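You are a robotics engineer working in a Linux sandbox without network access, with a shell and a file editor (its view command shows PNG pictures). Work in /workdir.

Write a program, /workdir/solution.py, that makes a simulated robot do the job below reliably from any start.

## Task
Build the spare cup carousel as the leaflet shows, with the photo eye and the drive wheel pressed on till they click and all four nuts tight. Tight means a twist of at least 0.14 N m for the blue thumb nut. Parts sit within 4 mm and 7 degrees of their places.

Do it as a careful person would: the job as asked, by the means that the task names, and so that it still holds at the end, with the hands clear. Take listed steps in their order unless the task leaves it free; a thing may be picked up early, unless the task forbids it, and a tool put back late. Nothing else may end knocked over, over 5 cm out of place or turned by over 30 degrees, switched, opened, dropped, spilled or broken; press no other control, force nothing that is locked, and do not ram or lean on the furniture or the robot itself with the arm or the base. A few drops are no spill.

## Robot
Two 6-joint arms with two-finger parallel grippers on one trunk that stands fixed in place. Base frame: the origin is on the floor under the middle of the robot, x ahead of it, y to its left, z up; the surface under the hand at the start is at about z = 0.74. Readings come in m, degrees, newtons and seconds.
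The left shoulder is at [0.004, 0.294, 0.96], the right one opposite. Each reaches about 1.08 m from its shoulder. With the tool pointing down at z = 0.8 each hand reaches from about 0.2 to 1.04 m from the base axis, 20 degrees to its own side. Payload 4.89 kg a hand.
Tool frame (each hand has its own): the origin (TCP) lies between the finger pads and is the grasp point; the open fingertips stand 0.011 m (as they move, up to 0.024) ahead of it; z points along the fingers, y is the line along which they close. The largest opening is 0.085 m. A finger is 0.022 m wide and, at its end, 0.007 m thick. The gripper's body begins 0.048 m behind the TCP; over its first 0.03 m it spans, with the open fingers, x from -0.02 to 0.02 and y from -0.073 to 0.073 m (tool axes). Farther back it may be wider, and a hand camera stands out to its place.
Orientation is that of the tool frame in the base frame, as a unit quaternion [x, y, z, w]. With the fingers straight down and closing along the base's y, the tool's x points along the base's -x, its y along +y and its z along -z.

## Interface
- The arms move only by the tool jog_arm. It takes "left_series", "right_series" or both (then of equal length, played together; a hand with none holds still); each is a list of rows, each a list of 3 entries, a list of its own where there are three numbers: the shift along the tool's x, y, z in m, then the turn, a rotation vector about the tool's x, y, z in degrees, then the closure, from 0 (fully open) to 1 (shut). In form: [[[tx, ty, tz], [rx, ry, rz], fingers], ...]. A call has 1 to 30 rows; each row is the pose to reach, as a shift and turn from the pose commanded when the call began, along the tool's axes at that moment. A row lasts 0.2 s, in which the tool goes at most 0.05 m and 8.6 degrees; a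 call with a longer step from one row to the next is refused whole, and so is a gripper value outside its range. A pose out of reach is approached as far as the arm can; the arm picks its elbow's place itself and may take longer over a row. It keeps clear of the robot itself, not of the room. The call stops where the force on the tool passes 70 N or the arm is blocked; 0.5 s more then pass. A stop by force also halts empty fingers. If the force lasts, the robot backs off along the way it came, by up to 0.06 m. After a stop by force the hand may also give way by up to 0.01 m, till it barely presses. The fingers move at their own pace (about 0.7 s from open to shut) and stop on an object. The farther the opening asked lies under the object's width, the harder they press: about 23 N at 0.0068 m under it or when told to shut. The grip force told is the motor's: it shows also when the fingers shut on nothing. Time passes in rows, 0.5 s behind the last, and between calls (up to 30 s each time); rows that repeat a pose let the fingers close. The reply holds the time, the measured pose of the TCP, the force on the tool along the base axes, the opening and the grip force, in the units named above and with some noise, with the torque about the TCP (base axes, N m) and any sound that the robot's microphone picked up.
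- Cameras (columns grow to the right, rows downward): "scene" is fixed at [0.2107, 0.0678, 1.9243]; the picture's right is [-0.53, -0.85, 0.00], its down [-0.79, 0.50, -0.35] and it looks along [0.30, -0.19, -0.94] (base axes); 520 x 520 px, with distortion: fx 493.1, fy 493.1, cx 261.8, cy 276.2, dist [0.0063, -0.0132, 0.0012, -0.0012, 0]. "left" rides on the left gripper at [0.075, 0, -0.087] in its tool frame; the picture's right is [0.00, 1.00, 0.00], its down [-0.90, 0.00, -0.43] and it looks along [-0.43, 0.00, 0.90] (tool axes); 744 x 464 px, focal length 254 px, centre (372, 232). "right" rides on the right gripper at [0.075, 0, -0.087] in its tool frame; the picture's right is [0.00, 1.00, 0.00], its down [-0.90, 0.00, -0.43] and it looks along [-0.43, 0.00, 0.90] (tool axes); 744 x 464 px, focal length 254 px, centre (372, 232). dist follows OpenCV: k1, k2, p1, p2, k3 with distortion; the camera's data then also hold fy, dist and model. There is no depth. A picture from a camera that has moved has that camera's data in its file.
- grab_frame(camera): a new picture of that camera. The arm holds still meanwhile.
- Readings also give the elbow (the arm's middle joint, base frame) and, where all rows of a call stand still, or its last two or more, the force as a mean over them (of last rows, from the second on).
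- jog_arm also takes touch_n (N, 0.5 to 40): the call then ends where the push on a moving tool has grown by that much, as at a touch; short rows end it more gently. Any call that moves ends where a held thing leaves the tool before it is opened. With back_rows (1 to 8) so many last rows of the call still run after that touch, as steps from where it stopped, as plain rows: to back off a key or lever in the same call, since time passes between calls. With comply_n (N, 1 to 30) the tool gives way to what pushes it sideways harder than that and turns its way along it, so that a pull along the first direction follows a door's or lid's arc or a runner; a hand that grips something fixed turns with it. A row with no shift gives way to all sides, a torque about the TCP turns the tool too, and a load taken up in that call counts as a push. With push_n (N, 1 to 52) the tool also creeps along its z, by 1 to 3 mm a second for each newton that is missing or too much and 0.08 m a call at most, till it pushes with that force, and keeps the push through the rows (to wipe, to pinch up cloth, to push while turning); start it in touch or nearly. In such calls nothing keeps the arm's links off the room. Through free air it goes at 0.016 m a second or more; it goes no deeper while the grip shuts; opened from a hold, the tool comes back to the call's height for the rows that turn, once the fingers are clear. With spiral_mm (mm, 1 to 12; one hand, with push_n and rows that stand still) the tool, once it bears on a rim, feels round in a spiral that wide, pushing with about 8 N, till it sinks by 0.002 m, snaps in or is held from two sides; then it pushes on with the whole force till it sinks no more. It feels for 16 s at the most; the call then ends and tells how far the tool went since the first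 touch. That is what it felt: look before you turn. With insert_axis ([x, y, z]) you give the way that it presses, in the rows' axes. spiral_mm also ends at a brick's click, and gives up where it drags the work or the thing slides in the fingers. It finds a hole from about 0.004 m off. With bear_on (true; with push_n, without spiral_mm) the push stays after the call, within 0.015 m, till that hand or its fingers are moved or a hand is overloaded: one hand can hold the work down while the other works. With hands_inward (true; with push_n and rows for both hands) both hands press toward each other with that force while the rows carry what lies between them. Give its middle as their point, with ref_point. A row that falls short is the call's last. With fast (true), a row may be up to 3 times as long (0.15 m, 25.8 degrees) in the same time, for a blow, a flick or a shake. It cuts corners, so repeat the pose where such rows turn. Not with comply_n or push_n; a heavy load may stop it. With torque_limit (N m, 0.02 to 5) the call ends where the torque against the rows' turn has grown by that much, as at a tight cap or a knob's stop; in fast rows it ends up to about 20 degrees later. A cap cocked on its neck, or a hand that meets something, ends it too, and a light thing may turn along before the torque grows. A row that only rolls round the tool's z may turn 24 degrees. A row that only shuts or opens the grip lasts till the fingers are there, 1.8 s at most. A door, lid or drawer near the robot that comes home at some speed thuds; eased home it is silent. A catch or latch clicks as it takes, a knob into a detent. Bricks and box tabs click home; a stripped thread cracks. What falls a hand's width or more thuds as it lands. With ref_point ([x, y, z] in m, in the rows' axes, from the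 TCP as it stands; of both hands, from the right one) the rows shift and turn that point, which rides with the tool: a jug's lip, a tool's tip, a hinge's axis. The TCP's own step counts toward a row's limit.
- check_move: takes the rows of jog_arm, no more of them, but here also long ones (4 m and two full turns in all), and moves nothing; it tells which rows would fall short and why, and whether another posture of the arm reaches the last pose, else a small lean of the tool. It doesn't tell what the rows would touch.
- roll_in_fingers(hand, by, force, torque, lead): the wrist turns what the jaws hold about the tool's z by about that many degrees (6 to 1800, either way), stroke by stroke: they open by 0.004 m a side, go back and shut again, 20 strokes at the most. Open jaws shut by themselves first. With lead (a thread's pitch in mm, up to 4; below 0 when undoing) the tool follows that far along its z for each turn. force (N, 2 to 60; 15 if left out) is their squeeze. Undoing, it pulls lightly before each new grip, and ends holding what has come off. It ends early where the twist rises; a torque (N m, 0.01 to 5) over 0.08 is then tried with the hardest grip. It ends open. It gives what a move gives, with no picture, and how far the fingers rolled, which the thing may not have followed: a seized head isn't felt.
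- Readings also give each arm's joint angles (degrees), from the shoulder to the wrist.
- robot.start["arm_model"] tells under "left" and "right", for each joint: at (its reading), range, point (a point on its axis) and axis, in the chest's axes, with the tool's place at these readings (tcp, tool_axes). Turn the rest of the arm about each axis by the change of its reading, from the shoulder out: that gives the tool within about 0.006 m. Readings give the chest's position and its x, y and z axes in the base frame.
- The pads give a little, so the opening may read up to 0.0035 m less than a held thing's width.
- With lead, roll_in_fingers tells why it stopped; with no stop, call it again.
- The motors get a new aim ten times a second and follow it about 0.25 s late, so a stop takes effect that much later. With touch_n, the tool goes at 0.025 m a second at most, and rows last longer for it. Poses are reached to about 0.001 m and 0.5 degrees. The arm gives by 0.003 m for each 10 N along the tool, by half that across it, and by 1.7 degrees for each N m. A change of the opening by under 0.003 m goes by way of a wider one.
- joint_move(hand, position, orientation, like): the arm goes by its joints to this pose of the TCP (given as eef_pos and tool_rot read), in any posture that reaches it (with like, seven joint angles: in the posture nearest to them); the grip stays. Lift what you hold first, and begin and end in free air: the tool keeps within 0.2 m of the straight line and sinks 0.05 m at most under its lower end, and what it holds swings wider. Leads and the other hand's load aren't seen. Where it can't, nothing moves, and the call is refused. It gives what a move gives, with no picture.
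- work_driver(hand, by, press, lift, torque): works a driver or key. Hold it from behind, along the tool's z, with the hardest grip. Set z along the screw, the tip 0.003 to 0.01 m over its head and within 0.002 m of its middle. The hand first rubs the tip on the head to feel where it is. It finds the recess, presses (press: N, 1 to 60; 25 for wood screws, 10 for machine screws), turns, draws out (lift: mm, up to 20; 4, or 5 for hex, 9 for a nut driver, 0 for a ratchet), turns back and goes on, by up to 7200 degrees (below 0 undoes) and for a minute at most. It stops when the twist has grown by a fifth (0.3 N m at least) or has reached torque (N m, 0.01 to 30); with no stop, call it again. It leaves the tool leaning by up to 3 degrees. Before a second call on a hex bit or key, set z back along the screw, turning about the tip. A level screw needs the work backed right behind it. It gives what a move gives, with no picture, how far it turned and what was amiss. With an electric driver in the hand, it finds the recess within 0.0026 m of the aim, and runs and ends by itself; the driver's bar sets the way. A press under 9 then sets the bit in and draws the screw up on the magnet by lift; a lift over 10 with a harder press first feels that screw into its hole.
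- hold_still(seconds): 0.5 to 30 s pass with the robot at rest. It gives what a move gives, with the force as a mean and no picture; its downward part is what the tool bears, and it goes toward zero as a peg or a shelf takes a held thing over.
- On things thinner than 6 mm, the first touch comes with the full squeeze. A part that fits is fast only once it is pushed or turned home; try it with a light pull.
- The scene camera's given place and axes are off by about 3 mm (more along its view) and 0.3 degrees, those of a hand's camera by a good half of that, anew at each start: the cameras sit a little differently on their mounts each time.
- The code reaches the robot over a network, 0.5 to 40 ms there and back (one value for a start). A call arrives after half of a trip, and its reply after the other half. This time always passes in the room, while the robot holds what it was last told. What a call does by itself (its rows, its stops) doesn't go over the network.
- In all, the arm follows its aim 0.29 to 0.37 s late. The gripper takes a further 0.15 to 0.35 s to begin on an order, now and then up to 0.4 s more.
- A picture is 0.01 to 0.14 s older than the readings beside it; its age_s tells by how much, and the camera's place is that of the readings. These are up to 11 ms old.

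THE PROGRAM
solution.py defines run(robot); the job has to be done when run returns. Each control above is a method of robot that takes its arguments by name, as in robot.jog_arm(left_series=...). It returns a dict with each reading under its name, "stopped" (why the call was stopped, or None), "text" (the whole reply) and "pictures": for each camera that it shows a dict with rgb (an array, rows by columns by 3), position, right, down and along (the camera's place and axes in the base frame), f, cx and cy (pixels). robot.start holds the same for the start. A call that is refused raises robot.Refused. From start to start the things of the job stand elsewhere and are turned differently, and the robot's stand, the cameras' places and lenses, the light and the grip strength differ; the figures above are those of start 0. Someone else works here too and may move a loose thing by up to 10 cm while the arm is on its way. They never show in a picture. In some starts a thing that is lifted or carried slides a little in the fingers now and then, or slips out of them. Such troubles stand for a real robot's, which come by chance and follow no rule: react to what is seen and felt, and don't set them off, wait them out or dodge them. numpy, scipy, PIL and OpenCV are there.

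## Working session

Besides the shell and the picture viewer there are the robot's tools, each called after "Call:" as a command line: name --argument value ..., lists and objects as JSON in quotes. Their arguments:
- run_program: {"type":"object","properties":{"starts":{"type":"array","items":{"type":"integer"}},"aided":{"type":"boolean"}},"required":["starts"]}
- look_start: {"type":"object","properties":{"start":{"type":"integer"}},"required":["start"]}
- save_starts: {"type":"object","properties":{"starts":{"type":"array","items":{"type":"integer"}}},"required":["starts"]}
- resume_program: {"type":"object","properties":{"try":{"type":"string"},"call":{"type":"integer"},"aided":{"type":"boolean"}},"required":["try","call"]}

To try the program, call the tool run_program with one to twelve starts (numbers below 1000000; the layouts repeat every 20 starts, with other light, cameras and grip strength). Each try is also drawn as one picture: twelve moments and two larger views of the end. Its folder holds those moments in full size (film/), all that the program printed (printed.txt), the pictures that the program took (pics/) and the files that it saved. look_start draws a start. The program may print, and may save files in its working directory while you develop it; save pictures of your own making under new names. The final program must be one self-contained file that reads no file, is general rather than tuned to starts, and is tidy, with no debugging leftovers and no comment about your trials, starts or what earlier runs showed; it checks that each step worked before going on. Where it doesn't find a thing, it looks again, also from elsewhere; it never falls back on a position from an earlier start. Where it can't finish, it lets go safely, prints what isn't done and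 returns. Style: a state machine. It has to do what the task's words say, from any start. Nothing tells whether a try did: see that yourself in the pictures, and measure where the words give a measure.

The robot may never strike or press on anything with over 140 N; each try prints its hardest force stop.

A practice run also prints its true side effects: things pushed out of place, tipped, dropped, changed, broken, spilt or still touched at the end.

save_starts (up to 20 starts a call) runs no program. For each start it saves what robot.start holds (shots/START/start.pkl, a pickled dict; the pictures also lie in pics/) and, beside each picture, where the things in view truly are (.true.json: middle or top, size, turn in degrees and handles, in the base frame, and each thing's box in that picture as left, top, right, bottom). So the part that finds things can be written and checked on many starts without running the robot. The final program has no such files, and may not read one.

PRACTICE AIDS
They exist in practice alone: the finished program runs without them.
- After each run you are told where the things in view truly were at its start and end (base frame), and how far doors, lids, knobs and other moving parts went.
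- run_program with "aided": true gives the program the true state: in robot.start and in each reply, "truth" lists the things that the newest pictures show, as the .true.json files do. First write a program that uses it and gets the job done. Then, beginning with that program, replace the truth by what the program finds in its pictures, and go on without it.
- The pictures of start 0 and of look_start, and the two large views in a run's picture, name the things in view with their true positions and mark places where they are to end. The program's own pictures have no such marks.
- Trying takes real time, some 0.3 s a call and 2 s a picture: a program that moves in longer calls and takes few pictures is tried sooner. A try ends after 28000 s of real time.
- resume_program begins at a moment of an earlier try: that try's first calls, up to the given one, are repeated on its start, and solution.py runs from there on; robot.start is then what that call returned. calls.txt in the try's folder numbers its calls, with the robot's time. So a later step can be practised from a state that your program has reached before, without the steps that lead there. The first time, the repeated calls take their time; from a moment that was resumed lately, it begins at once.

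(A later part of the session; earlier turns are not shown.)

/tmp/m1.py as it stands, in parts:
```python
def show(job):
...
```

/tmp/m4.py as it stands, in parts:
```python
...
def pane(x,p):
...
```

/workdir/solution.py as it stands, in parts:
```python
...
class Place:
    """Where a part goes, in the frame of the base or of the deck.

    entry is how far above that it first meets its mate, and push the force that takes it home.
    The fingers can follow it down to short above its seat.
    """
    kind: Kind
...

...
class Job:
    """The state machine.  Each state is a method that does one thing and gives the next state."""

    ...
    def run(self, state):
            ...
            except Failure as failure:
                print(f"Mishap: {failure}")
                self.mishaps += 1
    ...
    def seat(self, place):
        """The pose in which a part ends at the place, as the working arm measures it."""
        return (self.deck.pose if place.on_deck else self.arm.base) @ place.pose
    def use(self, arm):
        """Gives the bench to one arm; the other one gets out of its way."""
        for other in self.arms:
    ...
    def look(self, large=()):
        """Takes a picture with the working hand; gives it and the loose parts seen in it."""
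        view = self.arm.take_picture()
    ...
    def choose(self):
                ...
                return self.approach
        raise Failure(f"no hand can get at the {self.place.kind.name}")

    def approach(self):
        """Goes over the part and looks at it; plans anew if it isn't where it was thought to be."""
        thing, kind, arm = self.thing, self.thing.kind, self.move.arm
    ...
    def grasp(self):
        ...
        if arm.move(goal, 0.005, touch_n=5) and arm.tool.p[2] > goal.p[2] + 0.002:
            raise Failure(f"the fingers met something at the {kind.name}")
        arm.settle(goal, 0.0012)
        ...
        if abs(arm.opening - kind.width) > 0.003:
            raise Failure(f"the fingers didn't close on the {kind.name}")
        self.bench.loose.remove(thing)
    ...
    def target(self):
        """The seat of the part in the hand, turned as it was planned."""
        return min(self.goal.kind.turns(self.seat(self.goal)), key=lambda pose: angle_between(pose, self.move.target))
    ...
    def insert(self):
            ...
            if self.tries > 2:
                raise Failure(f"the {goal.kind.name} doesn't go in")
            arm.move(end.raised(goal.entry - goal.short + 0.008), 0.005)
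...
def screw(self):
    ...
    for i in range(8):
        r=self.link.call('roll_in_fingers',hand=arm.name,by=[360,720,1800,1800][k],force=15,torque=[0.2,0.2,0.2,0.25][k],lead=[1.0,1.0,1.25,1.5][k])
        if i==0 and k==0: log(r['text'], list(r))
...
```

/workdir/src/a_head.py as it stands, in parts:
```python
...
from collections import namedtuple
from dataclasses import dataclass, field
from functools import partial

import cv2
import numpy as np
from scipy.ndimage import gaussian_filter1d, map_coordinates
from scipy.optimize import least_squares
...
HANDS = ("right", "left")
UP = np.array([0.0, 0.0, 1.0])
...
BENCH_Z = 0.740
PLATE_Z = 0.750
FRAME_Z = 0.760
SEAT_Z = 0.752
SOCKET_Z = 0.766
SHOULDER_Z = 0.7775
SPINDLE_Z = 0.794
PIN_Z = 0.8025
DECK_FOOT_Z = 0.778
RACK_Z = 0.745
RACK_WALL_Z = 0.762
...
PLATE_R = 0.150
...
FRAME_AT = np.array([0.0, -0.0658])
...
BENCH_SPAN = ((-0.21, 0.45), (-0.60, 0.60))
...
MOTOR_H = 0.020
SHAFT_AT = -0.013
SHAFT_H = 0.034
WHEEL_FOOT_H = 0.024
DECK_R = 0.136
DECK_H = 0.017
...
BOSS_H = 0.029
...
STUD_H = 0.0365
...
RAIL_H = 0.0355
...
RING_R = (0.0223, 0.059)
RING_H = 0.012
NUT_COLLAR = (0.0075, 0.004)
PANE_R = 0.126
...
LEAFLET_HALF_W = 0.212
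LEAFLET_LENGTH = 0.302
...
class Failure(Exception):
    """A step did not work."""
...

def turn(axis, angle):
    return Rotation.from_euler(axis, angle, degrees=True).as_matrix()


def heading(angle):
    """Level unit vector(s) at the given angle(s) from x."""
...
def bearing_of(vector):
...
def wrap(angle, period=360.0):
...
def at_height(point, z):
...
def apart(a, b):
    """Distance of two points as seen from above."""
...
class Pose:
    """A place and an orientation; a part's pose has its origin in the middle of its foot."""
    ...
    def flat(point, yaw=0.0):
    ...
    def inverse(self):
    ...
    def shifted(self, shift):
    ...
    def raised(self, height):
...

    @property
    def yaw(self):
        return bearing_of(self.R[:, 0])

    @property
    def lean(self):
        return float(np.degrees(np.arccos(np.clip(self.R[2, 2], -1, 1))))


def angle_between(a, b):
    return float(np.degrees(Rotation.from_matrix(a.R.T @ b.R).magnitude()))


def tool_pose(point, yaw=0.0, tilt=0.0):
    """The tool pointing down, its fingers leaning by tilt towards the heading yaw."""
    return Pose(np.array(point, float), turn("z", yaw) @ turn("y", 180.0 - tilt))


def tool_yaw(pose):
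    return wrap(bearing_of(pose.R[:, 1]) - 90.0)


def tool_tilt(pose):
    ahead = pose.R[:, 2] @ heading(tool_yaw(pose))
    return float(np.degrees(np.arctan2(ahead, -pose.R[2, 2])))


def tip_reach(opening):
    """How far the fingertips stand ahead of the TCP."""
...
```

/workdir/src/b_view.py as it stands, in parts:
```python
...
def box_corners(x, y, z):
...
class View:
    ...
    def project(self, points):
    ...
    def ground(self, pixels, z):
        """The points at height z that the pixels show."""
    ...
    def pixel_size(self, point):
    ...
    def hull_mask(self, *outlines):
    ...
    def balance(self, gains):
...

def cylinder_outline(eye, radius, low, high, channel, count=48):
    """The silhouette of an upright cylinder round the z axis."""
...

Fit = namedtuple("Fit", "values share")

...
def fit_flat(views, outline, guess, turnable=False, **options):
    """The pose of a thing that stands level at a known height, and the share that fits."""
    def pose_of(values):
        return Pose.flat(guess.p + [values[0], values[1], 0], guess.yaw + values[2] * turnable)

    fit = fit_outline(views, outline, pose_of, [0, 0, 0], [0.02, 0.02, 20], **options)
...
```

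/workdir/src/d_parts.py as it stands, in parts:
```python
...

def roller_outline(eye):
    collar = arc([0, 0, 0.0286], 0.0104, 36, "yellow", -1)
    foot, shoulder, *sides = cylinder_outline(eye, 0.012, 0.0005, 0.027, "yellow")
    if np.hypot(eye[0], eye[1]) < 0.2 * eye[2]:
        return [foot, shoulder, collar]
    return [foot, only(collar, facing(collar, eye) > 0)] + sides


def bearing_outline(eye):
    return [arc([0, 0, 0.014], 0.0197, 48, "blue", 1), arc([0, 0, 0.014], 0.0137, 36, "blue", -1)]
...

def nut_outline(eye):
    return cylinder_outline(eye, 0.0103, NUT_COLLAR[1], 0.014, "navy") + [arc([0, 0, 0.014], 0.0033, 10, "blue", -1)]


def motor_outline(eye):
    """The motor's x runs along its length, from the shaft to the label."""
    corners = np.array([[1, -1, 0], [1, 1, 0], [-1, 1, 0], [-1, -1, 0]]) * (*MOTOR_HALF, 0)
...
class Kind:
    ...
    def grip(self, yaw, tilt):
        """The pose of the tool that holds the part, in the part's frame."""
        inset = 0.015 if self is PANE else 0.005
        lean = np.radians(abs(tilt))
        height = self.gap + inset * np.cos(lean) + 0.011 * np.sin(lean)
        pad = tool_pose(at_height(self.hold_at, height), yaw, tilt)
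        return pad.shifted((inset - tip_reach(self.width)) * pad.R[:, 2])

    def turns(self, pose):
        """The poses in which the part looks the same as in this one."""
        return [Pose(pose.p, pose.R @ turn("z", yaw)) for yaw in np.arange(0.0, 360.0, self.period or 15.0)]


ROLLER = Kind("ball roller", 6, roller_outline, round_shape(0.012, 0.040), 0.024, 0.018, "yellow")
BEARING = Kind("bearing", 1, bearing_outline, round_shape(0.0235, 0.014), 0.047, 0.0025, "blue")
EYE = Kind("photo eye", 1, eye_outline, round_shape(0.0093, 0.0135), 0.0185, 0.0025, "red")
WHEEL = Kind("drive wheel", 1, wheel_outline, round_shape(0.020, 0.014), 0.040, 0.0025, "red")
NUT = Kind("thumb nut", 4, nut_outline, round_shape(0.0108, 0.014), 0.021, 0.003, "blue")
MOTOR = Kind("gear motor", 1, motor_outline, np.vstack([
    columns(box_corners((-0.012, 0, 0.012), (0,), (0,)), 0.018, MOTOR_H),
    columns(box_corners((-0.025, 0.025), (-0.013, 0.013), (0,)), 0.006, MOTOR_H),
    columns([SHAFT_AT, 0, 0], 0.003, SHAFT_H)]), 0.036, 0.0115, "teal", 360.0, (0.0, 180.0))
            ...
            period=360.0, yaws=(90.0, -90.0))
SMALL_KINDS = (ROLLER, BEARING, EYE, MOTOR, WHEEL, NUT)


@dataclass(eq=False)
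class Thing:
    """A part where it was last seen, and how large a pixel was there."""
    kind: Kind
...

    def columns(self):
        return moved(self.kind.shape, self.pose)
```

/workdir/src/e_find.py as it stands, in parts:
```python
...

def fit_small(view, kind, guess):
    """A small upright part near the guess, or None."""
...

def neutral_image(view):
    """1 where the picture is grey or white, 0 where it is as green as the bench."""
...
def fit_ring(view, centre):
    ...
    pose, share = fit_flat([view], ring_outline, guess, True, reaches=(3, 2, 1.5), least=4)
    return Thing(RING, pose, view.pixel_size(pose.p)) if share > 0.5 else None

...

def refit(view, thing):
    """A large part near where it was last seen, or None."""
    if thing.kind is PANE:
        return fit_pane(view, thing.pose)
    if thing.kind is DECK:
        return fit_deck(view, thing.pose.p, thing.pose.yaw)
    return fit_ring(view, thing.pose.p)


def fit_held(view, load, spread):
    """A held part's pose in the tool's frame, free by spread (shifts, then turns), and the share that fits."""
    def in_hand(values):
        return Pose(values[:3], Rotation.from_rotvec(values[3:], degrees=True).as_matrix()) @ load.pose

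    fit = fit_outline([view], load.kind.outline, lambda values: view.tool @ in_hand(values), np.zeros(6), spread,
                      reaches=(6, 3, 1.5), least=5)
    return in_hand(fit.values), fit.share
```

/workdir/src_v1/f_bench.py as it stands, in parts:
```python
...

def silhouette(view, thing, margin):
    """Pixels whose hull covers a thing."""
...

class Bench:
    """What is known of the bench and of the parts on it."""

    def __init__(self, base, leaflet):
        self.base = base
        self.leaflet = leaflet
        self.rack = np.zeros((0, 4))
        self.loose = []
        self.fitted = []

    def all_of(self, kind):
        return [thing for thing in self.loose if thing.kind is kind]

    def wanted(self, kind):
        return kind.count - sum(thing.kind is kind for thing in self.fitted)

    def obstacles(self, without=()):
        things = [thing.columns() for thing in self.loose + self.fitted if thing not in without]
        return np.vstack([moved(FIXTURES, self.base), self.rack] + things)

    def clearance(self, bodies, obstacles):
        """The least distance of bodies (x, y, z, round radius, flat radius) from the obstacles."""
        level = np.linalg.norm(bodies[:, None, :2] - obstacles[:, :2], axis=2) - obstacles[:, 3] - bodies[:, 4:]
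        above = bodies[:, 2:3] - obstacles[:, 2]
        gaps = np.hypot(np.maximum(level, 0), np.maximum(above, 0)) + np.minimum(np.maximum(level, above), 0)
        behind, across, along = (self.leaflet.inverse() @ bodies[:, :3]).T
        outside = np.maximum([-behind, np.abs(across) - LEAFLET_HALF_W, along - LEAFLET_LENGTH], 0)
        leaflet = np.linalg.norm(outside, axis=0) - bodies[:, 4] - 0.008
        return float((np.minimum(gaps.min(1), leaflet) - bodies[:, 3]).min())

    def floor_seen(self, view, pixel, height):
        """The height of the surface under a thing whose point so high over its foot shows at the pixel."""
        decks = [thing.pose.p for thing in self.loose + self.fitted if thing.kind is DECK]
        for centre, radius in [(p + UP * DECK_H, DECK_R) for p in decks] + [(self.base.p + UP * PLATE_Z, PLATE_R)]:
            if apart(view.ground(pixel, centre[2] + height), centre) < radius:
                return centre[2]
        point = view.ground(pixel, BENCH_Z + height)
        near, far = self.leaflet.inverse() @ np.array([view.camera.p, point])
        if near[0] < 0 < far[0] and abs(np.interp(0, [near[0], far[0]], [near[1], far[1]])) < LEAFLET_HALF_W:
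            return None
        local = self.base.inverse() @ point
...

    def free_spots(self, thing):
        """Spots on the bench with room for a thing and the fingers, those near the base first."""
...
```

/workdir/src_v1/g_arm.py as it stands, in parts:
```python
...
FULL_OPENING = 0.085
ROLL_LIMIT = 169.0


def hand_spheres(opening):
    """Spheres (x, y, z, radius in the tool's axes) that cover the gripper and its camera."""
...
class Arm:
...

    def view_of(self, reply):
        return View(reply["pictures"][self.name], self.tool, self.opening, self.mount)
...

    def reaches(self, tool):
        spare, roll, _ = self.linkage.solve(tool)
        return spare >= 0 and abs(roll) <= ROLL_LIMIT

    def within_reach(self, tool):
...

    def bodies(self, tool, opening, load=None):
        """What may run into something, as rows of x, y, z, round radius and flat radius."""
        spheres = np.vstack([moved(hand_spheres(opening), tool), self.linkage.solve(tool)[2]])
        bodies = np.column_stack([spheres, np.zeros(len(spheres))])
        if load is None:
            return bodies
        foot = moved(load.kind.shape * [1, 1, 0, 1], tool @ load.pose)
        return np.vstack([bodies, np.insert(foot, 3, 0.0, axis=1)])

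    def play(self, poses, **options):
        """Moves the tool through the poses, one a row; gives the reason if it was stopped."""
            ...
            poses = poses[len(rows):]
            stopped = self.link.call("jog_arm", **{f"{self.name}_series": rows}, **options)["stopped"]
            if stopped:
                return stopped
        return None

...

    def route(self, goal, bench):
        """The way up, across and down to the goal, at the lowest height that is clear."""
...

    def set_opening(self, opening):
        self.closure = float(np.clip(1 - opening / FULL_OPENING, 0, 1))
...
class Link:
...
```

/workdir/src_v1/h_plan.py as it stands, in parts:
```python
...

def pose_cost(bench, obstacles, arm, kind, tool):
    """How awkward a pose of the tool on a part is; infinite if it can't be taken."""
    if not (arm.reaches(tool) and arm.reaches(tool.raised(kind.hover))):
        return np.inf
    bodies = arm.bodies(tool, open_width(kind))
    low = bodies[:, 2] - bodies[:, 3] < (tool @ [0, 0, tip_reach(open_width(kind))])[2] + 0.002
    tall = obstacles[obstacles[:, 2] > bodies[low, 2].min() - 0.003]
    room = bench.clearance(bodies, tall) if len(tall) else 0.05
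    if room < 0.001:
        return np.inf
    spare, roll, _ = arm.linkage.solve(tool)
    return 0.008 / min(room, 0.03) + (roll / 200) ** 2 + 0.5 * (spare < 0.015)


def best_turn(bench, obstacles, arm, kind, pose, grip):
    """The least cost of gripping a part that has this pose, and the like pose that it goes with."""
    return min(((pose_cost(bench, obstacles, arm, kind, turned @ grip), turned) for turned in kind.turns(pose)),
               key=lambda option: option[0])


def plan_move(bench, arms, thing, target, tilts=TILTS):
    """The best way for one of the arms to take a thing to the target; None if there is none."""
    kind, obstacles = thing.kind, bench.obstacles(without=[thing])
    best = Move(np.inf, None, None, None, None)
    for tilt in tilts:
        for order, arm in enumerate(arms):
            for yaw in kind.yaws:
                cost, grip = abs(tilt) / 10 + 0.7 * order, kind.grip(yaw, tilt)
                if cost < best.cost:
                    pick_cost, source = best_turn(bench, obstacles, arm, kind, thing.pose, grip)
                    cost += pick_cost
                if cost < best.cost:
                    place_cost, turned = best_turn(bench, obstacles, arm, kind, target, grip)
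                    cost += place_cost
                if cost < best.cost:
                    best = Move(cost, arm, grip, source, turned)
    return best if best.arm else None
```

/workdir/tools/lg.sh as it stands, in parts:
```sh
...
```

```bash
cd /workdir && for d in runs/006* runs/007* runs/008* runs/009* runs/010* runs/011*; do echo "== $d: $(grep -c -- '-- carry' $d/log.txt) carries, $(grep -c 'left the tool' $d/log.txt) lines"; tools/lg.sh $d | grep -B2 "jog_.*left the tool" | cut -c1-200; tail -5 $d/printed.txt | cut -c1-300; done
```

```text
== runs/006_start17:  carries,  lines
                         ~~~~~~~~~~~~^^^^^^^^^^^
  File "solution.py", line 493, in reading
    return self.link.reply[f"{self.name}_{what}"]
           ~~~~~~~~~~~~~~~^^^^^^^^^^^^^^^^^^^^^^^
KeyError: 'right_eef_pos'
== runs/006_start19:  carries,  lines
                         ~~~~~~~~~~~~^^^^^^^^^^^
  File "solution.py", line 493, in reading
    return self.link.reply[f"{self.name}_{what}"]
           ~~~~~~~~~~~~~~~^^^^^^^^^^^^^^^^^^^^^^^
KeyError: 'right_eef_pos'
== runs/006_start5:  carries,  lines
                         ~~~~~~~~~~~~^^^^^^^^^^^
  File "solution.py", line 493, in reading
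    return self.link.reply[f"{self.name}_{what}"]
           ~~~~~~~~~~~~~~~^^^^^^^^^^^^^^^^^^^^^^^
KeyError: 'right_eef_pos'
== runs/006_start9:  carries,  lines
                         ~~~~~~~~~~~~^^^^^^^^^^^
  File "solution.py", line 493, in reading
    return self.link.reply[f"{self.name}_{what}"]
           ~~~~~~~~~~~~~~~^^^^^^^^^^^^^^^^^^^^^^^
KeyError: 'right_eef_pos'
== runs/007_start19:  carries,  lines
right [-0.2  0.7  2.3  1.4 -0.8 -3.5 -6. ] [0.7451 0.175  0.    ] 0.19 0.95
left [ 0.3 -1.3 -0.6 -1.2  1.9  0.7 -3.8] [0.7447 0.1738 0.    ] 0.03 0.98
== runs/008_start7: 0 carries, 0 lines
== runs/009_start7: 5 carries, 2 lines
 #144 245s jog_ r n2 p[ 532.2 -357. 764.2] F[-0.5 0.3 0.1] T[-0.02 -0.02 0.03] w46.7 g43 
-- carry
 #145 248s jog_ r n21 p[ 545.5 -285.6 849.4] F[0.7 0.4 0.7] T[0. 0.01 0. ] w0.0 g35 row 11 : the held thing left the tool
crash
== runs/010_start7: 7 carries, 2 lines
 #176 293s jog_ r n2 p[ 514.9 -273.4 774.4] F[ 0.1 -0.2 0.2] T[0.02 0.03 0.03] w36.0 g44 
-- carry
 #177 295s jog_ r n16 p[ 517.8 -264.6 847.2] F[-0.5 0.4 -0.2] T[-0.03 0.03 -0.02] w0.0 g35 row 7 : the held thing left the tool
== runs/011_start8: 3 carries, 4 lines
 #27 71s jog_ r n2 p[ 557.6 -568.9 781.4] F[ 0.4 -0.3 -0.5] T[ 0.04 -0.01 -0.04] w24.0 g39 
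-- carry ball roller 0
 #28 76s jog_ r n30 p[ 646.1 -267.3 965.2] F[ 0.6 -0.2 -0.2] T[-0.02 -0.01 0.02] w0.0 g31 heard: thud | row 24 : the held thing left the tool
--
 #43 96s jog_ r n2 p[ 500.1 -390.2 782. ] F[ 0. -0.3 0.6] T[ 0. 0.03 -0.01] w23.8 g39 
-- carry ball roller 0
 #44 99s jog_ r n22 p[ 582.8 -250.2 845.1] F[ 0.1 -0.5 -0.8] T[-0.02 0.03 -0.02] w0.0 g30 row 13 : the held thing left the tool
Mishap: the right arm was stopped on its way: stopped in row 24 (right hand): the held thing left the tool; the commanded pose is now the measured one
Mishap: the ball roller isn't where it was
Mishap: the right arm was stopped on its way: stopped in row 13 (right hand): the held thing left the tool; the commanded pose is now the measured one
Mishap: the ball roller doesn't go in
Not done: ball roller, ball roller, ball roller, ball roller, ball roller, ball roller, bearing, photo eye, gear motor, drive wheel, deck, hub ring, thumb nut, thumb nut, thumb nut, thumb nut, drum pane, drum pane, drum panegrep: runs/006_start17/log.txt: No such file or directory
grep: runs/006_start17/log.txt: No such file or directory
sed: can't read runs/006_start17/log.txt: No such file or directory
grep: runs/006_start19/log.txt: No such file or directory
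grep: runs/006_start19/log.txt: No such file or directory
sed: can't read runs/006_start19/log.txt: No such file or directory
grep: runs/006_start5/log.txt: No such file or directory
grep: runs/006_start5/log.txt: No such file or directory
sed: can't read runs/006_start5/log.txt: No such file or directory
grep: runs/006_start9/log.txt: No such file or directory
grep: runs/006_start9/log.txt: No such file or directory
sed: can't read runs/006_start9/log.txt: No such file or directory
grep: runs/007_start19/log.txt: No such file or directory
grep: runs/007_start19/log.txt: No such file or directory
sed: can't read runs/007_start19/log.txt: No such file or directory
```

```bash
cd /workdir && python3 - <<'EOF'
import re
def sub(path, old, new, count=1):
    s=open(path).read(); assert old in s, (path, old[:60]); open(path,'w').write(s.replace(old,new,count))

# ---- a_head
sub('src/a_head.py','from scipy.ndimage import gaussian_filter1d, map_coordinates','from scipy.ndimage import gaussian_filter1d, grey_closing, map_coordinates, maximum_filter1d')
sub('src/a_head.py','''def turn(axis, angle):
    return Rotation.from_euler(axis, angle, degrees=True).as_matrix()
''','''def turn(axis, angle):
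    """The matrix of a turn about "y" or "z"."""
    c, s = np.cos(np.radians(angle)), np.sin(np.radians(angle))
    return np.array([[c, 0, s], [0, 1, 0], [-s, 0, c]] if axis == "y" else [[c, -s, 0], [s, c, 0], [0, 0, 1]])
''')
# ---- b_view
sub('src/b_view.py','''    """The pose of a thing that stands level at a known height, and the share that fits."""
    def pose_of(values):
        return Pose.flat(guess.p + [values[0], values[1], 0], guess.yaw + values[2] * turnable)
''','''    """The pose of a thing that rests at a known height, and the share that fits."""
    def pose_of(values):
        return Pose(guess.p + [values[0], values[1], 0], turn("z", values[2] * turnable) @ guess.R)
''')
# ---- d_parts
sub('src/d_parts.py','''        """The pose of the tool that holds the part, in the part's frame."""
        inset = 0.015 if self is PANE else 0.005
        lean = np.radians(abs(tilt))
        height = self.gap + inset * np.cos(lean) + 0.011 * np.sin(lean)
        pad = tool_pose(at_height(self.hold_at, height), yaw, tilt)
        return pad.shifted((inset - tip_reach(self.width)) * pad.R[:, 2])
''','''        """The pose of the tool that holds the part, in the part's frame.

        Tilts from 45 on are for a part that lies on its side at one end of its way at least.
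        """
        inset = 0.015 if self is PANE else 0.005
        cos, sin = np.abs(heading(tilt)[:2])
        along, across = inset * cos + 0.011 * sin, inset * sin + 0.011 * cos
        if abs(tilt) < 45:
            point = at_height(self.hold_at, self.gap + along)
        else:
            height = np.interp(abs(tilt), [45, 135], [along + 0.001, self.height - along - 0.001])
            point = UP * height - heading(yaw) * np.sign(tilt) * max(across + 0.001 - self.width / 2, 0)
        pad = tool_pose(point, yaw, tilt)
        return pad.shifted((inset - tip_reach(self.width)) * pad.R[:, 2])

    def resting(self, point, yaw, lean=0.0):
        """The part's pose when it rests at the point: upright, on its side (lean 90) or upside down (180)."""
        axes = turn("z", yaw) @ turn("y", lean)
        return Pose(point + (UP * (self.width if lean == 90 else self.height) - axes[:, 2] * self.height) / 2, axes)
''')
sub('src/d_parts.py','''SMALL_KINDS = (ROLLER, BEARING, EYE, MOTOR, WHEEL, NUT)
''','''SMALL_KINDS = (ROLLER, BEARING, EYE, MOTOR, WHEEL, NUT)
LARGE_KINDS = (DECK, RING, PANE)
''')
sub('src/d_parts.py','''    """A part where it was last seen, and how large a pixel was there."""''','''    """A part where it was last seen, how large a pixel was there and what share of its outline showed."""''')
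sub('src/d_parts.py','''    def columns(self):
        return moved(self.kind.shape, self.pose)
''','''    @property
    def lean(self):
        """0 if it stands, 90 if it lies and 180 if it is upside down."""
        return 90.0 * round(self.pose.lean / 90)

    @property
    def middle(self):
        return self.pose @ (UP * self.kind.height / 2)

    def columns(self):
        if self.lean == 0:
            return moved(self.kind.shape, self.pose)
        radius = self.kind.radius
        return columns(self.middle, np.hypot(radius, self.kind.height / 2), self.middle[2] + radius)

    def bodies(self):
        """Its underside, as rows of x, y, z, round radius and flat radius."""
        if self.pose.lean < 10:
            return np.insert(moved(self.kind.shape * [1, 1, 0, 1], self.pose), 3, 0.0, axis=1)
        return np.array([[*self.middle, np.hypot(self.kind.radius, self.kind.height / 2), 0.0]])

    def corners(self, margin):
        """Points whose hull covers it."""
        shape = self.kind.shape
        rims = shape[:, None, :3] + (shape[:, None, 3:] + margin) * heading(np.arange(0.0, 360.0, 20.0))
        rims = rims.reshape(-1, 3)
        return self.pose @ np.vstack([rims + UP * margin, rims * [1, 1, 0] - UP * margin])
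''')
EOF
cat > /tmp/v1.py <<'EOF'
exec(open('/workdir/tools/show.py').read())
v=load_view('/workdir/runs/011_start8/v047')
def crop(v,c,half=36,scale=8):
    x0,y0=int(c[0]-half),int(c[1]-half)
    M=np.array([[scale,0,-x0*scale+(scale-1)/2],[0,scale,-y0*scale+(scale-1)/2]],float)
    return cv2.warpAffine(np.ascontiguousarray(v.raw[...,::-1]),M,(2*half*scale,2*half*scale),flags=cv2.INTER_CUBIC)
a=crop(v,(240,149))
v2=load_view('/workdir/runs/012_start1/v023'); print(v2.project(np.array([0.438,-0.175,0.765])))
b=crop(v2,v2.project(np.array([0.438,-0.175,0.765])))
cv2.imwrite('/workdir/view/a.png',np.hstack([a,b]))
EOF
python3 /tmp/v1.py; ls runs/011_start8/*.pkl
```

```text
[372.37905557 242.21156553]
runs/011_start8/v003.pkl
runs/011_start8/v005.pkl
runs/011_start8/v007.pkl
runs/011_start8/v009.pkl
runs/011_start8/v012.pkl
runs/011_start8/v014.pkl
runs/011_start8/v016.pkl
runs/011_start8/v018.pkl
runs/011_start8/v020.pkl
runs/011_start8/v024.pkl
runs/011_start8/v031.pkl
runs/011_start8/v034.pkl
runs/011_start8/v037.pkl
runs/011_start8/v040.pkl
runs/011_start8/v047.pkl
runs/011_start8/v050.pkl
runs/011_start8/v056.pkl
runs/011_start8/v062.pkl
runs/011_start8/v068.pkl
```

View /workdir/view/a.png

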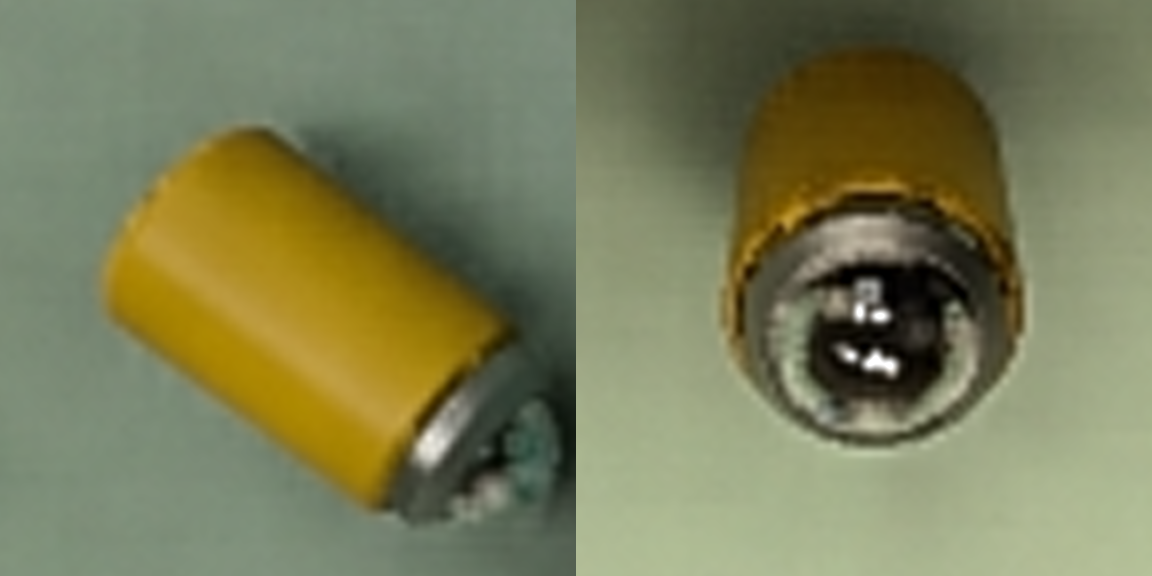

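```bash
cd /workdir && python3 - <<'EOF'
def sub(path, old, new, count=1):
    s=open(path).read(); assert old in s, (path, old[:60]); open(path,'w').write(s.replace(old,new,count))
def between(path, start, end, new):
    s=open(path).read(); i=s.index(start); j=s.index(end,i) if end else len(s); open(path,'w').write(s[:i]+new+s[j:])

between('src/b_view.py','def cylinder_outline(','Fit = namedtuple','''def bevelled(edge, rise):
    """The outline with its normals leaning up (rise 1) or down (rise -1)."""
    return edge._replace(normals=edge.normals + rise * UP)


def cylinder_outline(eye, radius, low, high, channel, count=48, sign=1):
    """The silhouette of a cylinder round the z axis."""
    edges = []
    for z, rise in ((low, -1), (high, 1)):
        rim = arc([0, 0, z], radius, count, channel, sign)
        cap_seen = rise * (eye[2] - z) > 0
        rim = only(rim, (facing(rim, eye) > 0) != cap_seen)
        edges.append(rim if cap_seen else bevelled(rim, rise))
    distance = np.hypot(eye[0], eye[1])
    if distance > 1.5 * radius:
        for side in (-1, 1):
            out = heading(bearing_of(eye) + side * np.degrees(np.arccos(radius / distance)))
            edges.append(segment(radius * out + UP * low, radius * out + UP * high, out,
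                                 max(3, int((high - low) / 0.002)), channel, sign))
    return edges


''')
between('src/d_parts.py','def roller_outline(','def bearing_outline','''def roller_outline(eye):
    collar = arc([0, 0, 0.0286], 0.0104, 36, "yellow", -1)
    foot, shoulder, *sides = cylinder_outline(eye, 0.012, 0.0005, 0.027, "yellow")
    if np.hypot(eye[0], eye[1]) < 0.2 * eye[2]:
        return [foot, shoulder, collar]
    return [foot, bevelled(only(collar, facing(collar, eye) > 0), -1)] + sides


''')
between('src/d_parts.py','def nut_outline(','def motor_outline','''def nut_outline(eye):
    bore = arc([0, 0, 0.014 if eye[2] > 0.007 else 0.0], 0.0033, 10, "blue", -1)
    return cylinder_outline(eye, 0.0103, NUT_COLLAR[1], 0.014, "navy") + [bore]


''')

between('src/e_find.py','def fit_small(','def neutral_image','''def ball_end(view, pose):
    """A lying roller's pose, turned end for end if its shiny ball shows at the other end."""
    def glitter(z):
        patch = box_corners((0.0,), np.linspace(-0.006, 0.006, 9), z + np.linspace(-0.003, 0.003, 5))
        return view.lookup(view.channel("grey"), pose @ patch)[0].std()

    if glitter(0.034) >= glitter(-0.006):
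        return pose
    return pose @ Pose(UP * 0.028, turn("y", 180.0) @ turn("z", 180.0))


def fit_small(view, kind, guess):
    """A small part near the guess, or None."""
    lying = 45 < guess.lean < 135
    pose, share = fit_flat([view], kind.outline, guess, kind.period > 0 or lying, reaches=(5, 2.5, 1.5), least=5)
    if kind is MOTOR and share > 0.45:
        pose = motor_end(view, pose)
    if kind is ROLLER and lying:
        pose, share = fit_flat([view], kind.outline, ball_end(view, pose), True, reaches=(2.5, 1.5), least=5)
    return Thing(kind, pose, view.pixel_size(pose.p), share) if pose and share > 0.45 else None


def fit_tumbled(view, kind, foot):
    """A small part that may lie on its side or upside down near this point of the surface, or None."""
    lying = [kind.resting(foot + (kind is ROLLER) * 0.006 * heading(yaw), yaw, 90.0) for yaw in np.arange(0.0, 360, 15)]
    lying.sort(key=lambda pose: -view.support(kind.outline, pose))
    guesses = [Pose(foot)] + lying[:3] + [kind.resting(foot, 0.0, 180.0)] * (kind is not ROLLER)
    things = [thing for thing in (fit_small(view, kind, guess) for guess in guesses) if thing]
    return max(things, key=lambda thing: thing.share + 0.1 * (thing.lean == 0), default=None)


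def spot_small(view, masks, floor_seen, upset):
    """The small parts in a picture.  floor_seen tells the height that one rests at; the upset kinds may have fallen."""
    found = []
    for kind in SMALL_KINDS:
        middle = {ROLLER: 0.014, BEARING: 0.014, MOTOR: 0.010}.get(kind, 0.007)
        size = 0.039 if kind is BEARING else kind.width
        tumbles = kind in upset and kind in (ROLLER, EYE, NUT)
        for hull in blobs(masks[kind.colour]):
            floor = floor_seen(view, (hull.min(0) + hull.max(0)) / 2, middle)
            if floor is None:
                continue
            centre, short, long, angle = footprint(view, hull, floor + middle)
            slant = apart(centre, view.camera.p) / (view.camera.p[2] - centre[2])
            slack = 0.02 * slant * (kind is MOTOR) + 0.008 * tumbles
            if (slant > 1.6 or not 0.75 * size - 0.005 * tumbles < short < 1.3 * size + slack
                    or long > 2.5 * kind.radius + slant * kind.height + 0.012 * tumbles):
                continue
            foot = at_height(centre, floor)
            found.append(fit_tumbled(view, kind, foot) if tumbles
                         else fit_small(view, kind, Pose.flat(foot, angle * (kind is MOTOR))))
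    return [thing for thing in found if thing]


''')
sub('src/e_find.py','return Thing(RING, pose, view.pixel_size(pose.p)) if share > 0.5 else None','return Thing(RING, pose, view.pixel_size(pose.p), share) if share > 0.5 else None')
between('src/e_find.py','\ndef refit(',None,'''def refit(view, thing):
    """A large part near where it was last seen, or None."""
    if thing.kind is PANE:
        return fit_pane(view, thing.pose, 10.0)
    if thing.kind is DECK:
        return fit_deck(view, thing.pose, 10.0)
    return fit_ring(view, thing.pose.p)


def fit_held(view, load):
    """A held part's pose in the tool's frame, and the share of its outline that fits.

    The height of a small part in the fingers doesn't show well, so it is taken to be as it was gripped.
    """
    kind = load.kind
    held = view.tool @ load.pose
    if kind is DECK:
        held = (fit_deck(view, held, 12.0) or Thing(kind, held)).pose
    if kind is PANE:
        held = view.likeliest(pane_top, [held.shifted(held.R[:, 0] * x) for x in np.arange(-0.002, 0.002, 0.0004)])
        held = view.likeliest(pane_outline, slid(held, 3.0))
    pad = view.tool @ [0.0, 0.0, 0.015]

    def pose_of(values):
        swing = Rotation.from_rotvec(view.tool.R @ values[3:], degrees=True).as_matrix()
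        return Pose(pad + values[:3] + swing @ (held.p - pad), swing @ held.R)

    turnable = 2.0 if kind.period else 0.02
    spread = [0.003, 0.003, 0.00003, 0.02, 0.02, turnable] if kind.colour else [0.003, 0.003, 0.002, 1.0, 3.0, turnable]
    reaches = (3, 2, 1.5) if kind is PANE else (6, 3, 1.5)
    fit = fit_outline([view], kind.outline, pose_of, np.zeros(6), spread, reaches, least=5)
    return view.tool.inverse() @ pose_of(fit.values), fit.share
''')

between('src/f_bench.py','def silhouette(',None,'''class Bench:
    """What is known of the bench and of the parts on it."""

    def __init__(self, base, leaflet):
        self.base = base
        self.leaflet = leaflet
        self.rack = np.zeros((0, 4))
        self.loose = []
        self.fitted = []
        self.upset = set()

    @property
    def deck(self):
        """The deck, once it is fitted."""
        return next((thing for thing in self.fitted if thing.kind is DECK), None)

    def all_of(self, kind):
        return [thing for thing in self.loose if thing.kind is kind]

    def count_fitted(self, kind):
        return sum(thing.kind is kind for thing in self.fitted)

    def missing(self):
        """The kinds of which a part is neither fitted nor on the map."""
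        return [kind for kind in SMALL_KINDS + LARGE_KINDS
                if len(self.all_of(kind)) + self.count_fitted(kind) < kind.count]

    def obstacles(self, without=None):
        things = [thing.columns() for thing in self.loose + self.fitted if thing is not without]
        return np.vstack([moved(FIXTURES, self.base), self.rack] + things)

    def clearance(self, bodies, obstacles):
        """The least distance of bodies (x, y, z, round radius, flat radius) from the obstacles."""
        level = np.linalg.norm(bodies[:, None, :2] - obstacles[:, :2], axis=2) - obstacles[:, 3] - bodies[:, 4:]
        above = bodies[:, 2:3] - obstacles[:, 2]
        gaps = np.hypot(np.maximum(level, 0), np.maximum(above, 0)) + np.minimum(np.maximum(level, above), 0)
        behind, across, along = (self.leaflet.inverse() @ bodies[:, :3]).T
        outside = np.maximum([-behind, np.abs(across) - LEAFLET_HALF_W, along - LEAFLET_LENGTH], 0)
        leaflet = np.linalg.norm(outside, axis=0) - bodies[:, 4] - 0.008
        return float((np.minimum(gaps.min(1), leaflet) - bodies[:, 3]).min())

    def lift_needed(self, bodies, obstacles, beside, beneath):
        """How far the bodies must be raised to keep these distances from what is beside and beneath them."""
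        radii = bodies[:, 3:4]
        level = np.hypot(bodies[:, :1] - obstacles[:, 0], bodies[:, 1:2] - obstacles[:, 1])
        level = np.maximum(level - obstacles[:, 3] - bodies[:, 4:] - beside, 0)
        lifts = obstacles[:, 2] + beneath + np.sqrt(np.maximum(radii ** 2 - level ** 2, 0)) - bodies[:, 2:3]
        behind, across, along = (self.leaflet.inverse() @ bodies[:, :3]).T
        reach = bodies[:, 3] + bodies[:, 4] + beside + 0.006
        over_leaflet = np.minimum((behind + reach) / -self.leaflet.R[2, 0],
                                  (LEAFLET_LENGTH + reach - along) / self.leaflet.R[2, 2])
        return float(max(lifts[level <= radii].max(),
                         over_leaflet[np.abs(across) < LEAFLET_HALF_W + reach].max(initial=-np.inf)))

    def inset(self, point):
        """How far a point lies within the edges of the bench."""
        local = self.base.inverse() @ point
        return min(min(value - low, high - value) for value, (low, high) in zip(local, BENCH_SPAN))

    def floor_seen(self, view, pixel, height):
        """The height of the surface under a thing whose point so high over its foot shows at the pixel."""
        discs = [(thing.pose.p + UP * top, radius) for kind, top, radius in
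                 ((RING, RING_H, RING_R[1]), (DECK, DECK_H, DECK_R))
                 for thing in self.loose + self.fitted if thing.kind is kind]
        for centre, radius in discs + [(self.base.p + UP * PLATE_Z, PLATE_R)]:
            if apart(view.ground(pixel, centre[2] + height), centre) < radius:
                return centre[2]
        point = view.ground(pixel, BENCH_Z + height)
        near, far = self.leaflet.inverse() @ np.array([view.camera.p, point])
        if near[0] < 0 < far[0] and abs(np.interp(0, [near[0], far[0]], [near[1], far[1]])) < LEAFLET_HALF_W:
            return None
        return BENCH_Z if self.inset(point) > 0 else None

    def spot_large(self, view, kind):
        if kind is PANE:
            sheet = box_corners((0,), (-LEAFLET_HALF_W - 0.01, LEAFLET_HALF_W + 0.01), (-0.01, LEAFLET_LENGTH + 0.01))
            blanks = [self.leaflet @ sheet] + [thing.corners(0.01) for thing in self.fitted]
            return spot_panes(view, self.base, view.hull_mask(*map(view.project, blanks)))
        thing = spot_deck(view, self.base) if kind is DECK else spot_ring(view, self.base)
        return [thing] if thing else []

    def note(self, view, held=None, large=()):
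        """Takes in the loose parts that a picture shows, all small ones and the large ones asked for."""
        masks = colour_masks(view)
        for thing in self.fitted + [held]:
            if thing and thing.kind.colour:
                masks[thing.kind.colour] &= ~view.hull_mask(view.project(thing.corners(0.003)))
        sightings = spot_small(view, masks, self.floor_seen, self.upset)
        for kind in large:
            sightings += self.spot_large(view, kind)
        seen = [self.merge(thing) for thing in sightings if self.count_fitted(thing.kind) < thing.kind.count]
        for kind in {thing.kind for thing in seen}:
            fresh = [thing for thing in seen if thing.kind is kind]
            unseen = [thing for thing in self.all_of(kind) if thing not in seen]
            unseen.sort(key=lambda old: (not view.lookup(view.free, old.pose.p)[1],
                                         min(apart(old.pose.p, new.pose.p) for new in fresh)))
            known = len(self.all_of(kind)) + self.count_fitted(kind) + (held is not None and held.kind is kind)
            for thing in unseen[:max(known - kind.count, 0)]:
                self.loose.remove(thing)
        return seen

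    def merge(self, sighting):
        """Puts a sighting on the map and gives the map's entry for it."""
        kind = sighting.kind
        for thing in self.all_of(kind):
            distance = apart(thing.middle, sighting.middle)
            if distance < 0.018 or kind.count == 1:
                better = sighting.share > thing.share if kind is PANE else sighting.blur < 1.3 * thing.blur
                if better or (distance > 8 * sighting.blur and kind is not PANE):
                    thing.pose, thing.blur, thing.share = sighting.pose, sighting.blur, sighting.share
                return thing
        self.loose.append(sighting)
        return sighting

    def track_deck(self, view):
        """Measures the fitted deck, which turns freely, and moves what it carries along with it."""
        deck = self.deck
        sighting = fit_deck(view, deck.pose, 15.0, self.count_fitted(NUT))
        if sighting:
            change = sighting.pose @ deck.pose.inverse()
            for thing in self.loose + self.fitted:
                if thing.pose.p[2] > deck.pose.p[2] + DECK_H / 2 and thing.kind is not EYE:
                    thing.pose = change @ thing.pose
            deck.pose = sighting.pose
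        return sighting is not None

    def free_spots(self, thing):
        """Spots on the bench with room for a thing and the fingers, those near the base first."""
        margin = thing.kind.radius + 0.03
        xs, ys = (np.arange(low + margin, high - margin, 0.03) for low, high in BENCH_SPAN)
        obstacles = self.obstacles(without=thing)
        obstacles = obstacles[obstacles[:, 2] > BENCH_Z]
        spots = [spot for spot in self.base @ box_corners(xs, ys, (BENCH_Z,))
                 if self.clearance(np.array([[*spot, 0.0, margin]]), obstacles) > 0]
        return sorted(spots, key=lambda spot: apart(spot, self.base.p) + 1.5 * apart(spot, thing.pose.p))
''')

# ---- arm
between('src/g_arm.py','    def bodies(self, tool','    def play(','''    def bodies(self, tool, opening, load=None):
        """What may run into something, as rows of x, y, z, round radius and flat radius."""
        spheres = np.vstack([moved(hand_spheres(opening), tool), self.linkage.solve(tool)[2]])
        bodies = np.column_stack([spheres, np.zeros(len(spheres))])
        return np.vstack([bodies, Thing(load.kind, tool @ load.pose).bodies()]) if load else bodies

''')
sub('src/g_arm.py','''            stopped = self.link.call("jog_arm", **{f"{self.name}_series": rows}, **options)["stopped"]
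''','''            stopped = self.link.call("jog_arm", **{f"{self.name}_series": rows}, **options)["stopped"]
            if self.load and not self.grips(self.load.kind):
                raise Failure(f"the {self.load.kind.name} slipped out of the fingers")
''')
sub('src/g_arm.py','''    def view_of(self, reply):''','''    def grips(self, kind):
        return abs(self.opening - kind.width) < 0.003

    def view_of(self, reply):''')
between('src/g_arm.py','    def route(self','    def set_opening','''    def over_ground(self, track, bench, obstacles):
        """The track at the least heights at which it is clear; None if these are out of reach."""
        points = np.array([pose.p for pose in track])
        yaws = np.array([tool_yaw(pose) for pose in track])
        gone = np.cumsum([0, *np.linalg.norm(np.diff(points[:, :2], axis=0), axis=1) + np.abs(wrap(np.diff(yaws))) / 1000])
        care = np.clip(np.minimum(gone, gone[-1] - gone) / 0.04, 0, 1)
        kind = self.load and self.load.kind
        beside, beneath = (0.008, np.clip(kind.height - kind.gap + 0.003, 0.012, 0.025)) if kind else (0.016, 0.016)
        lifts = np.array([bench.lift_needed(self.bodies(pose, self.opening, self.load), obstacles, share * beside, beneath)
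                          for pose, share in zip(track, care)])
        heights = points[:, 2] + (lifts if kind else np.maximum(lifts, 0))
        heights = grey_closing(maximum_filter1d(heights, 3), 7, mode="nearest")
        for end in (0, -1):
            near = np.abs(gone - gone[end]) < 0.03
            heights[near] = np.maximum(heights[near], points[end, 2])
        way = [Pose(at_height(pose.p, height), pose.R) for pose, height in zip(track, heights)]
        return way if all(self.reaches(pose, 0.006) for pose in way) else None

    def toil(self, way, bench):
        """The time that a way takes, counted for more where the load would fall far."""
        if not self.load:
            return len(way)
        feet = [pose @ self.load.pose.p for pose in way]
        return sum(1 + ((foot[2] - BENCH_Z) / 0.04) ** 2 + 5 * (bench.inset(foot) < 0.05) for foot in feet)

    def route(self, goal, bench):
        """The way to the goal.  A load is kept low, and is taken round things rather than over them."""
        start, obstacles = self.tool, bench.obstacles()
        step, span = 0.015 if self.load else 0.03, goal.p - start.p
        if not self.load and apart(start.p, goal.p) > 0.03:
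            obstacles = np.vstack([obstacles, moved(round_shape(5.0, BENCH_Z + ROLLER.height), bench.base)])
        best, least = None, np.inf
        for aside, inset, early in DETOURS:
            shift = aside * heading(bearing_of(span) + 90)
            corners = [Pose(start.p + share * span + shift, pose.R) for share, pose in
                       ((inset, goal if early > 0 else start), (1 - inset, start if early < 0 else goal))]
            stations = [start] + corners * (inset > 0) + [goal]
            track = [start] + [pose for a, b in zip(stations, stations[1:]) for pose in self.line(a, b, step)]
            way = len(track) * (1.5 if self.load else 1) < least and self.over_ground(track, bench, obstacles)
            if way:
                way = [start] + way[:1] + way + way[-1:] + [goal]
                way = [pose for a, b in zip(way, way[1:]) for pose in self.line(a, b, 1.4 * step)]
                if self.toil(way, bench) < least:
                    best, least = way, self.toil(way, bench)
            if best and (not self.load or apart(start.p, goal.p) < 0.05):
                break
        if not best:
            raise Failure(f"the {self.name} arm has no clear way")
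        return best

    def travel(self, goal, bench):
        stopped = self.play(self.route(goal, bench))
        if stopped:
            raise Failure(f"the {self.name} arm was stopped on its way: {stopped}")

    def vantage(self, tool, bench):
        """The pose, raised till it is clear of everything and drawn in till it is within reach."""
        for _ in range(3):
            tool = self.within_reach(tool)
            tool = tool.raised(max(bench.lift_needed(self.bodies(tool, self.opening), bench.obstacles(), 0.002, 0.01), 0))
        return tool

''')
sub('src/g_arm.py','''    def reaches(self, tool):
        spare, roll, _ = self.linkage.solve(tool)
        return spare >= 0 and abs(roll) <= ROLL_LIMIT
''','''    def reaches(self, tool, slack=0.0):
        spare, roll, _ = self.linkage.solve(tool)
        return spare >= -slack and abs(roll) <= ROLL_LIMIT + 500 * slack
''')
sub('src/g_arm.py','''ROLL_LIMIT = 169.0
''','''ROLL_LIMIT = 166.0

# Ways from one spot to another: how far they go aside, at what share of the way they get there,
# and whether the wrist turns early (1), midway (0) or late (-1).
DETOURS = [(0.0, 0.0, 0)] + [(aside, inset, early) for aside in (0.0, 0.04, -0.04, 0.08, -0.08, 0.14, -0.14, 0.2, -0.2)
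                             for inset in (0.33, 0.08) for early in (0, 1, -1)]
''')
sub('src/g_arm.py','''def hand_spheres(opening):''','''@lru_cache(maxsize=8)
def hand_spheres(opening):''')
sub('src/a_head.py','from functools import partial','from functools import lru_cache, partial')

between('src/h_plan.py','def pose_cost(',None,'''def pose_cost(bench, obstacles, arm, kind, tool):
    """How awkward a pose of the tool on a part is; infinite if it can't be taken."""
    if abs(tool.R[2, 1]) > 0.05 or tool.R[2, 2] > -0.69:
        return np.inf
    if not (arm.reaches(tool) and arm.reaches(tool.raised(kind.hover))):
        return np.inf
    bodies = arm.bodies(tool, open_width(kind))
    tall = obstacles[obstacles[:, 2] > (bodies[:, 2] - bodies[:, 3]).min() - 0.0005]
    room = bench.clearance(bodies, tall) if len(tall) else 0.05
    if room < 0.001:
        return np.inf
    spare, roll, _ = arm.linkage.solve(tool)
    return 0.008 / min(room, 0.03) + (roll / 200) ** 2 + 0.5 * (spare < 0.015)


def best_turn(bench, obstacles, arm, kind, pose, grip):
    """The least cost of gripping a part that has this pose, and the like pose that it goes with."""
    return min(((pose_cost(bench, obstacles, arm, kind, turned @ grip), turned) for turned in kind.turns(pose)),
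               key=lambda option: option[0])


def plan_move(bench, arms, thing, target, tilts=TILTS):
    """The best way for one of the arms to take a thing to the target; None if there is none."""
    kind, obstacles = thing.kind, bench.obstacles(without=thing)
    leans = thing.lean, Thing(kind, target).lean
    best = Move(np.inf, None, None, None, None)
    for tilt in tilts if leans[0] == leans[1] else (0.0,):
        for order, arm in enumerate(arms):
            for yaw in kind.yaws:
                for slant in {np.mean(leans), -np.mean(leans)}:
                    cost, grip = abs(tilt) / 10 + 0.7 * order, kind.grip(yaw, slant + tilt)
                    if cost < best.cost:
                        pick_cost, source = best_turn(bench, obstacles, arm, kind, thing.pose, grip)
                        cost += pick_cost
                    if cost < best.cost:
                        place_cost, turned = best_turn(bench, obstacles, arm, kind, target, grip)
                        cost += place_cost
                    if cost < best.cost:
                        best = Move(cost, arm, grip, source, turned)
    return best if best.arm else None
''')
EOF
cat > src/j_job.py <<'EOF'


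# ---------------------------------------------------------------- the job

@dataclass(eq=False)
class Place:
    """Where a part goes, in the frame of the base or of the deck.

    entry is how far above that it first meets its mate, and push the force that takes it home.
    The fingers can follow it down to short above its seat.
    """
    kind: Kind
    pose: Pose
    entry: float = 0.0
    push: float = 0.0
    on_deck: bool = False
    short: float = 0.0


MOTOR_SEAT = Pose.flat([*FRAME_AT, SEAT_Z], -90.0)
PLACES = (
    [Place(ROLLER, Pose.flat(socket + UP * SEAT_Z), SOCKET_Z - SEAT_Z, 10) for socket in SOCKETS]
    + [Place(BEARING, Pose.flat(UP * SHOULDER_Z), PIN_Z - SHOULDER_Z, 12),
       Place(EYE, Pose.flat(UP * SPINDLE_Z), PIN_Z - SPINDLE_Z, 12),
       Place(MOTOR, MOTOR_SEAT, FRAME_Z - SEAT_Z, 12),
       Place(WHEEL, Pose.flat(MOTOR_SEAT @ [SHAFT_AT, 0, WHEEL_FOOT_H]), SHAFT_H - WHEEL_FOOT_H, 12),
       Place(DECK, Pose.flat(UP * DECK_FOOT_Z), SPINDLE_Z + EYE.height - DECK_FOOT_Z, 12),
       Place(RING, Pose.flat(UP * DECK_H), STUD_H - DECK_H, 6, True, BOSS_H - DECK_H - RING.gap)]
    + [Place(NUT, Pose.flat(stud + UP * (DECK_H + RING_H)), STUD_H - DECK_H - RING_H, 4, True) for stud in STUDS]
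    + [Place(PANE, Pose.flat(PANE_R * heading(angle) + UP * DECK_H, angle), RAIL_H - DECK_H, 6, True)
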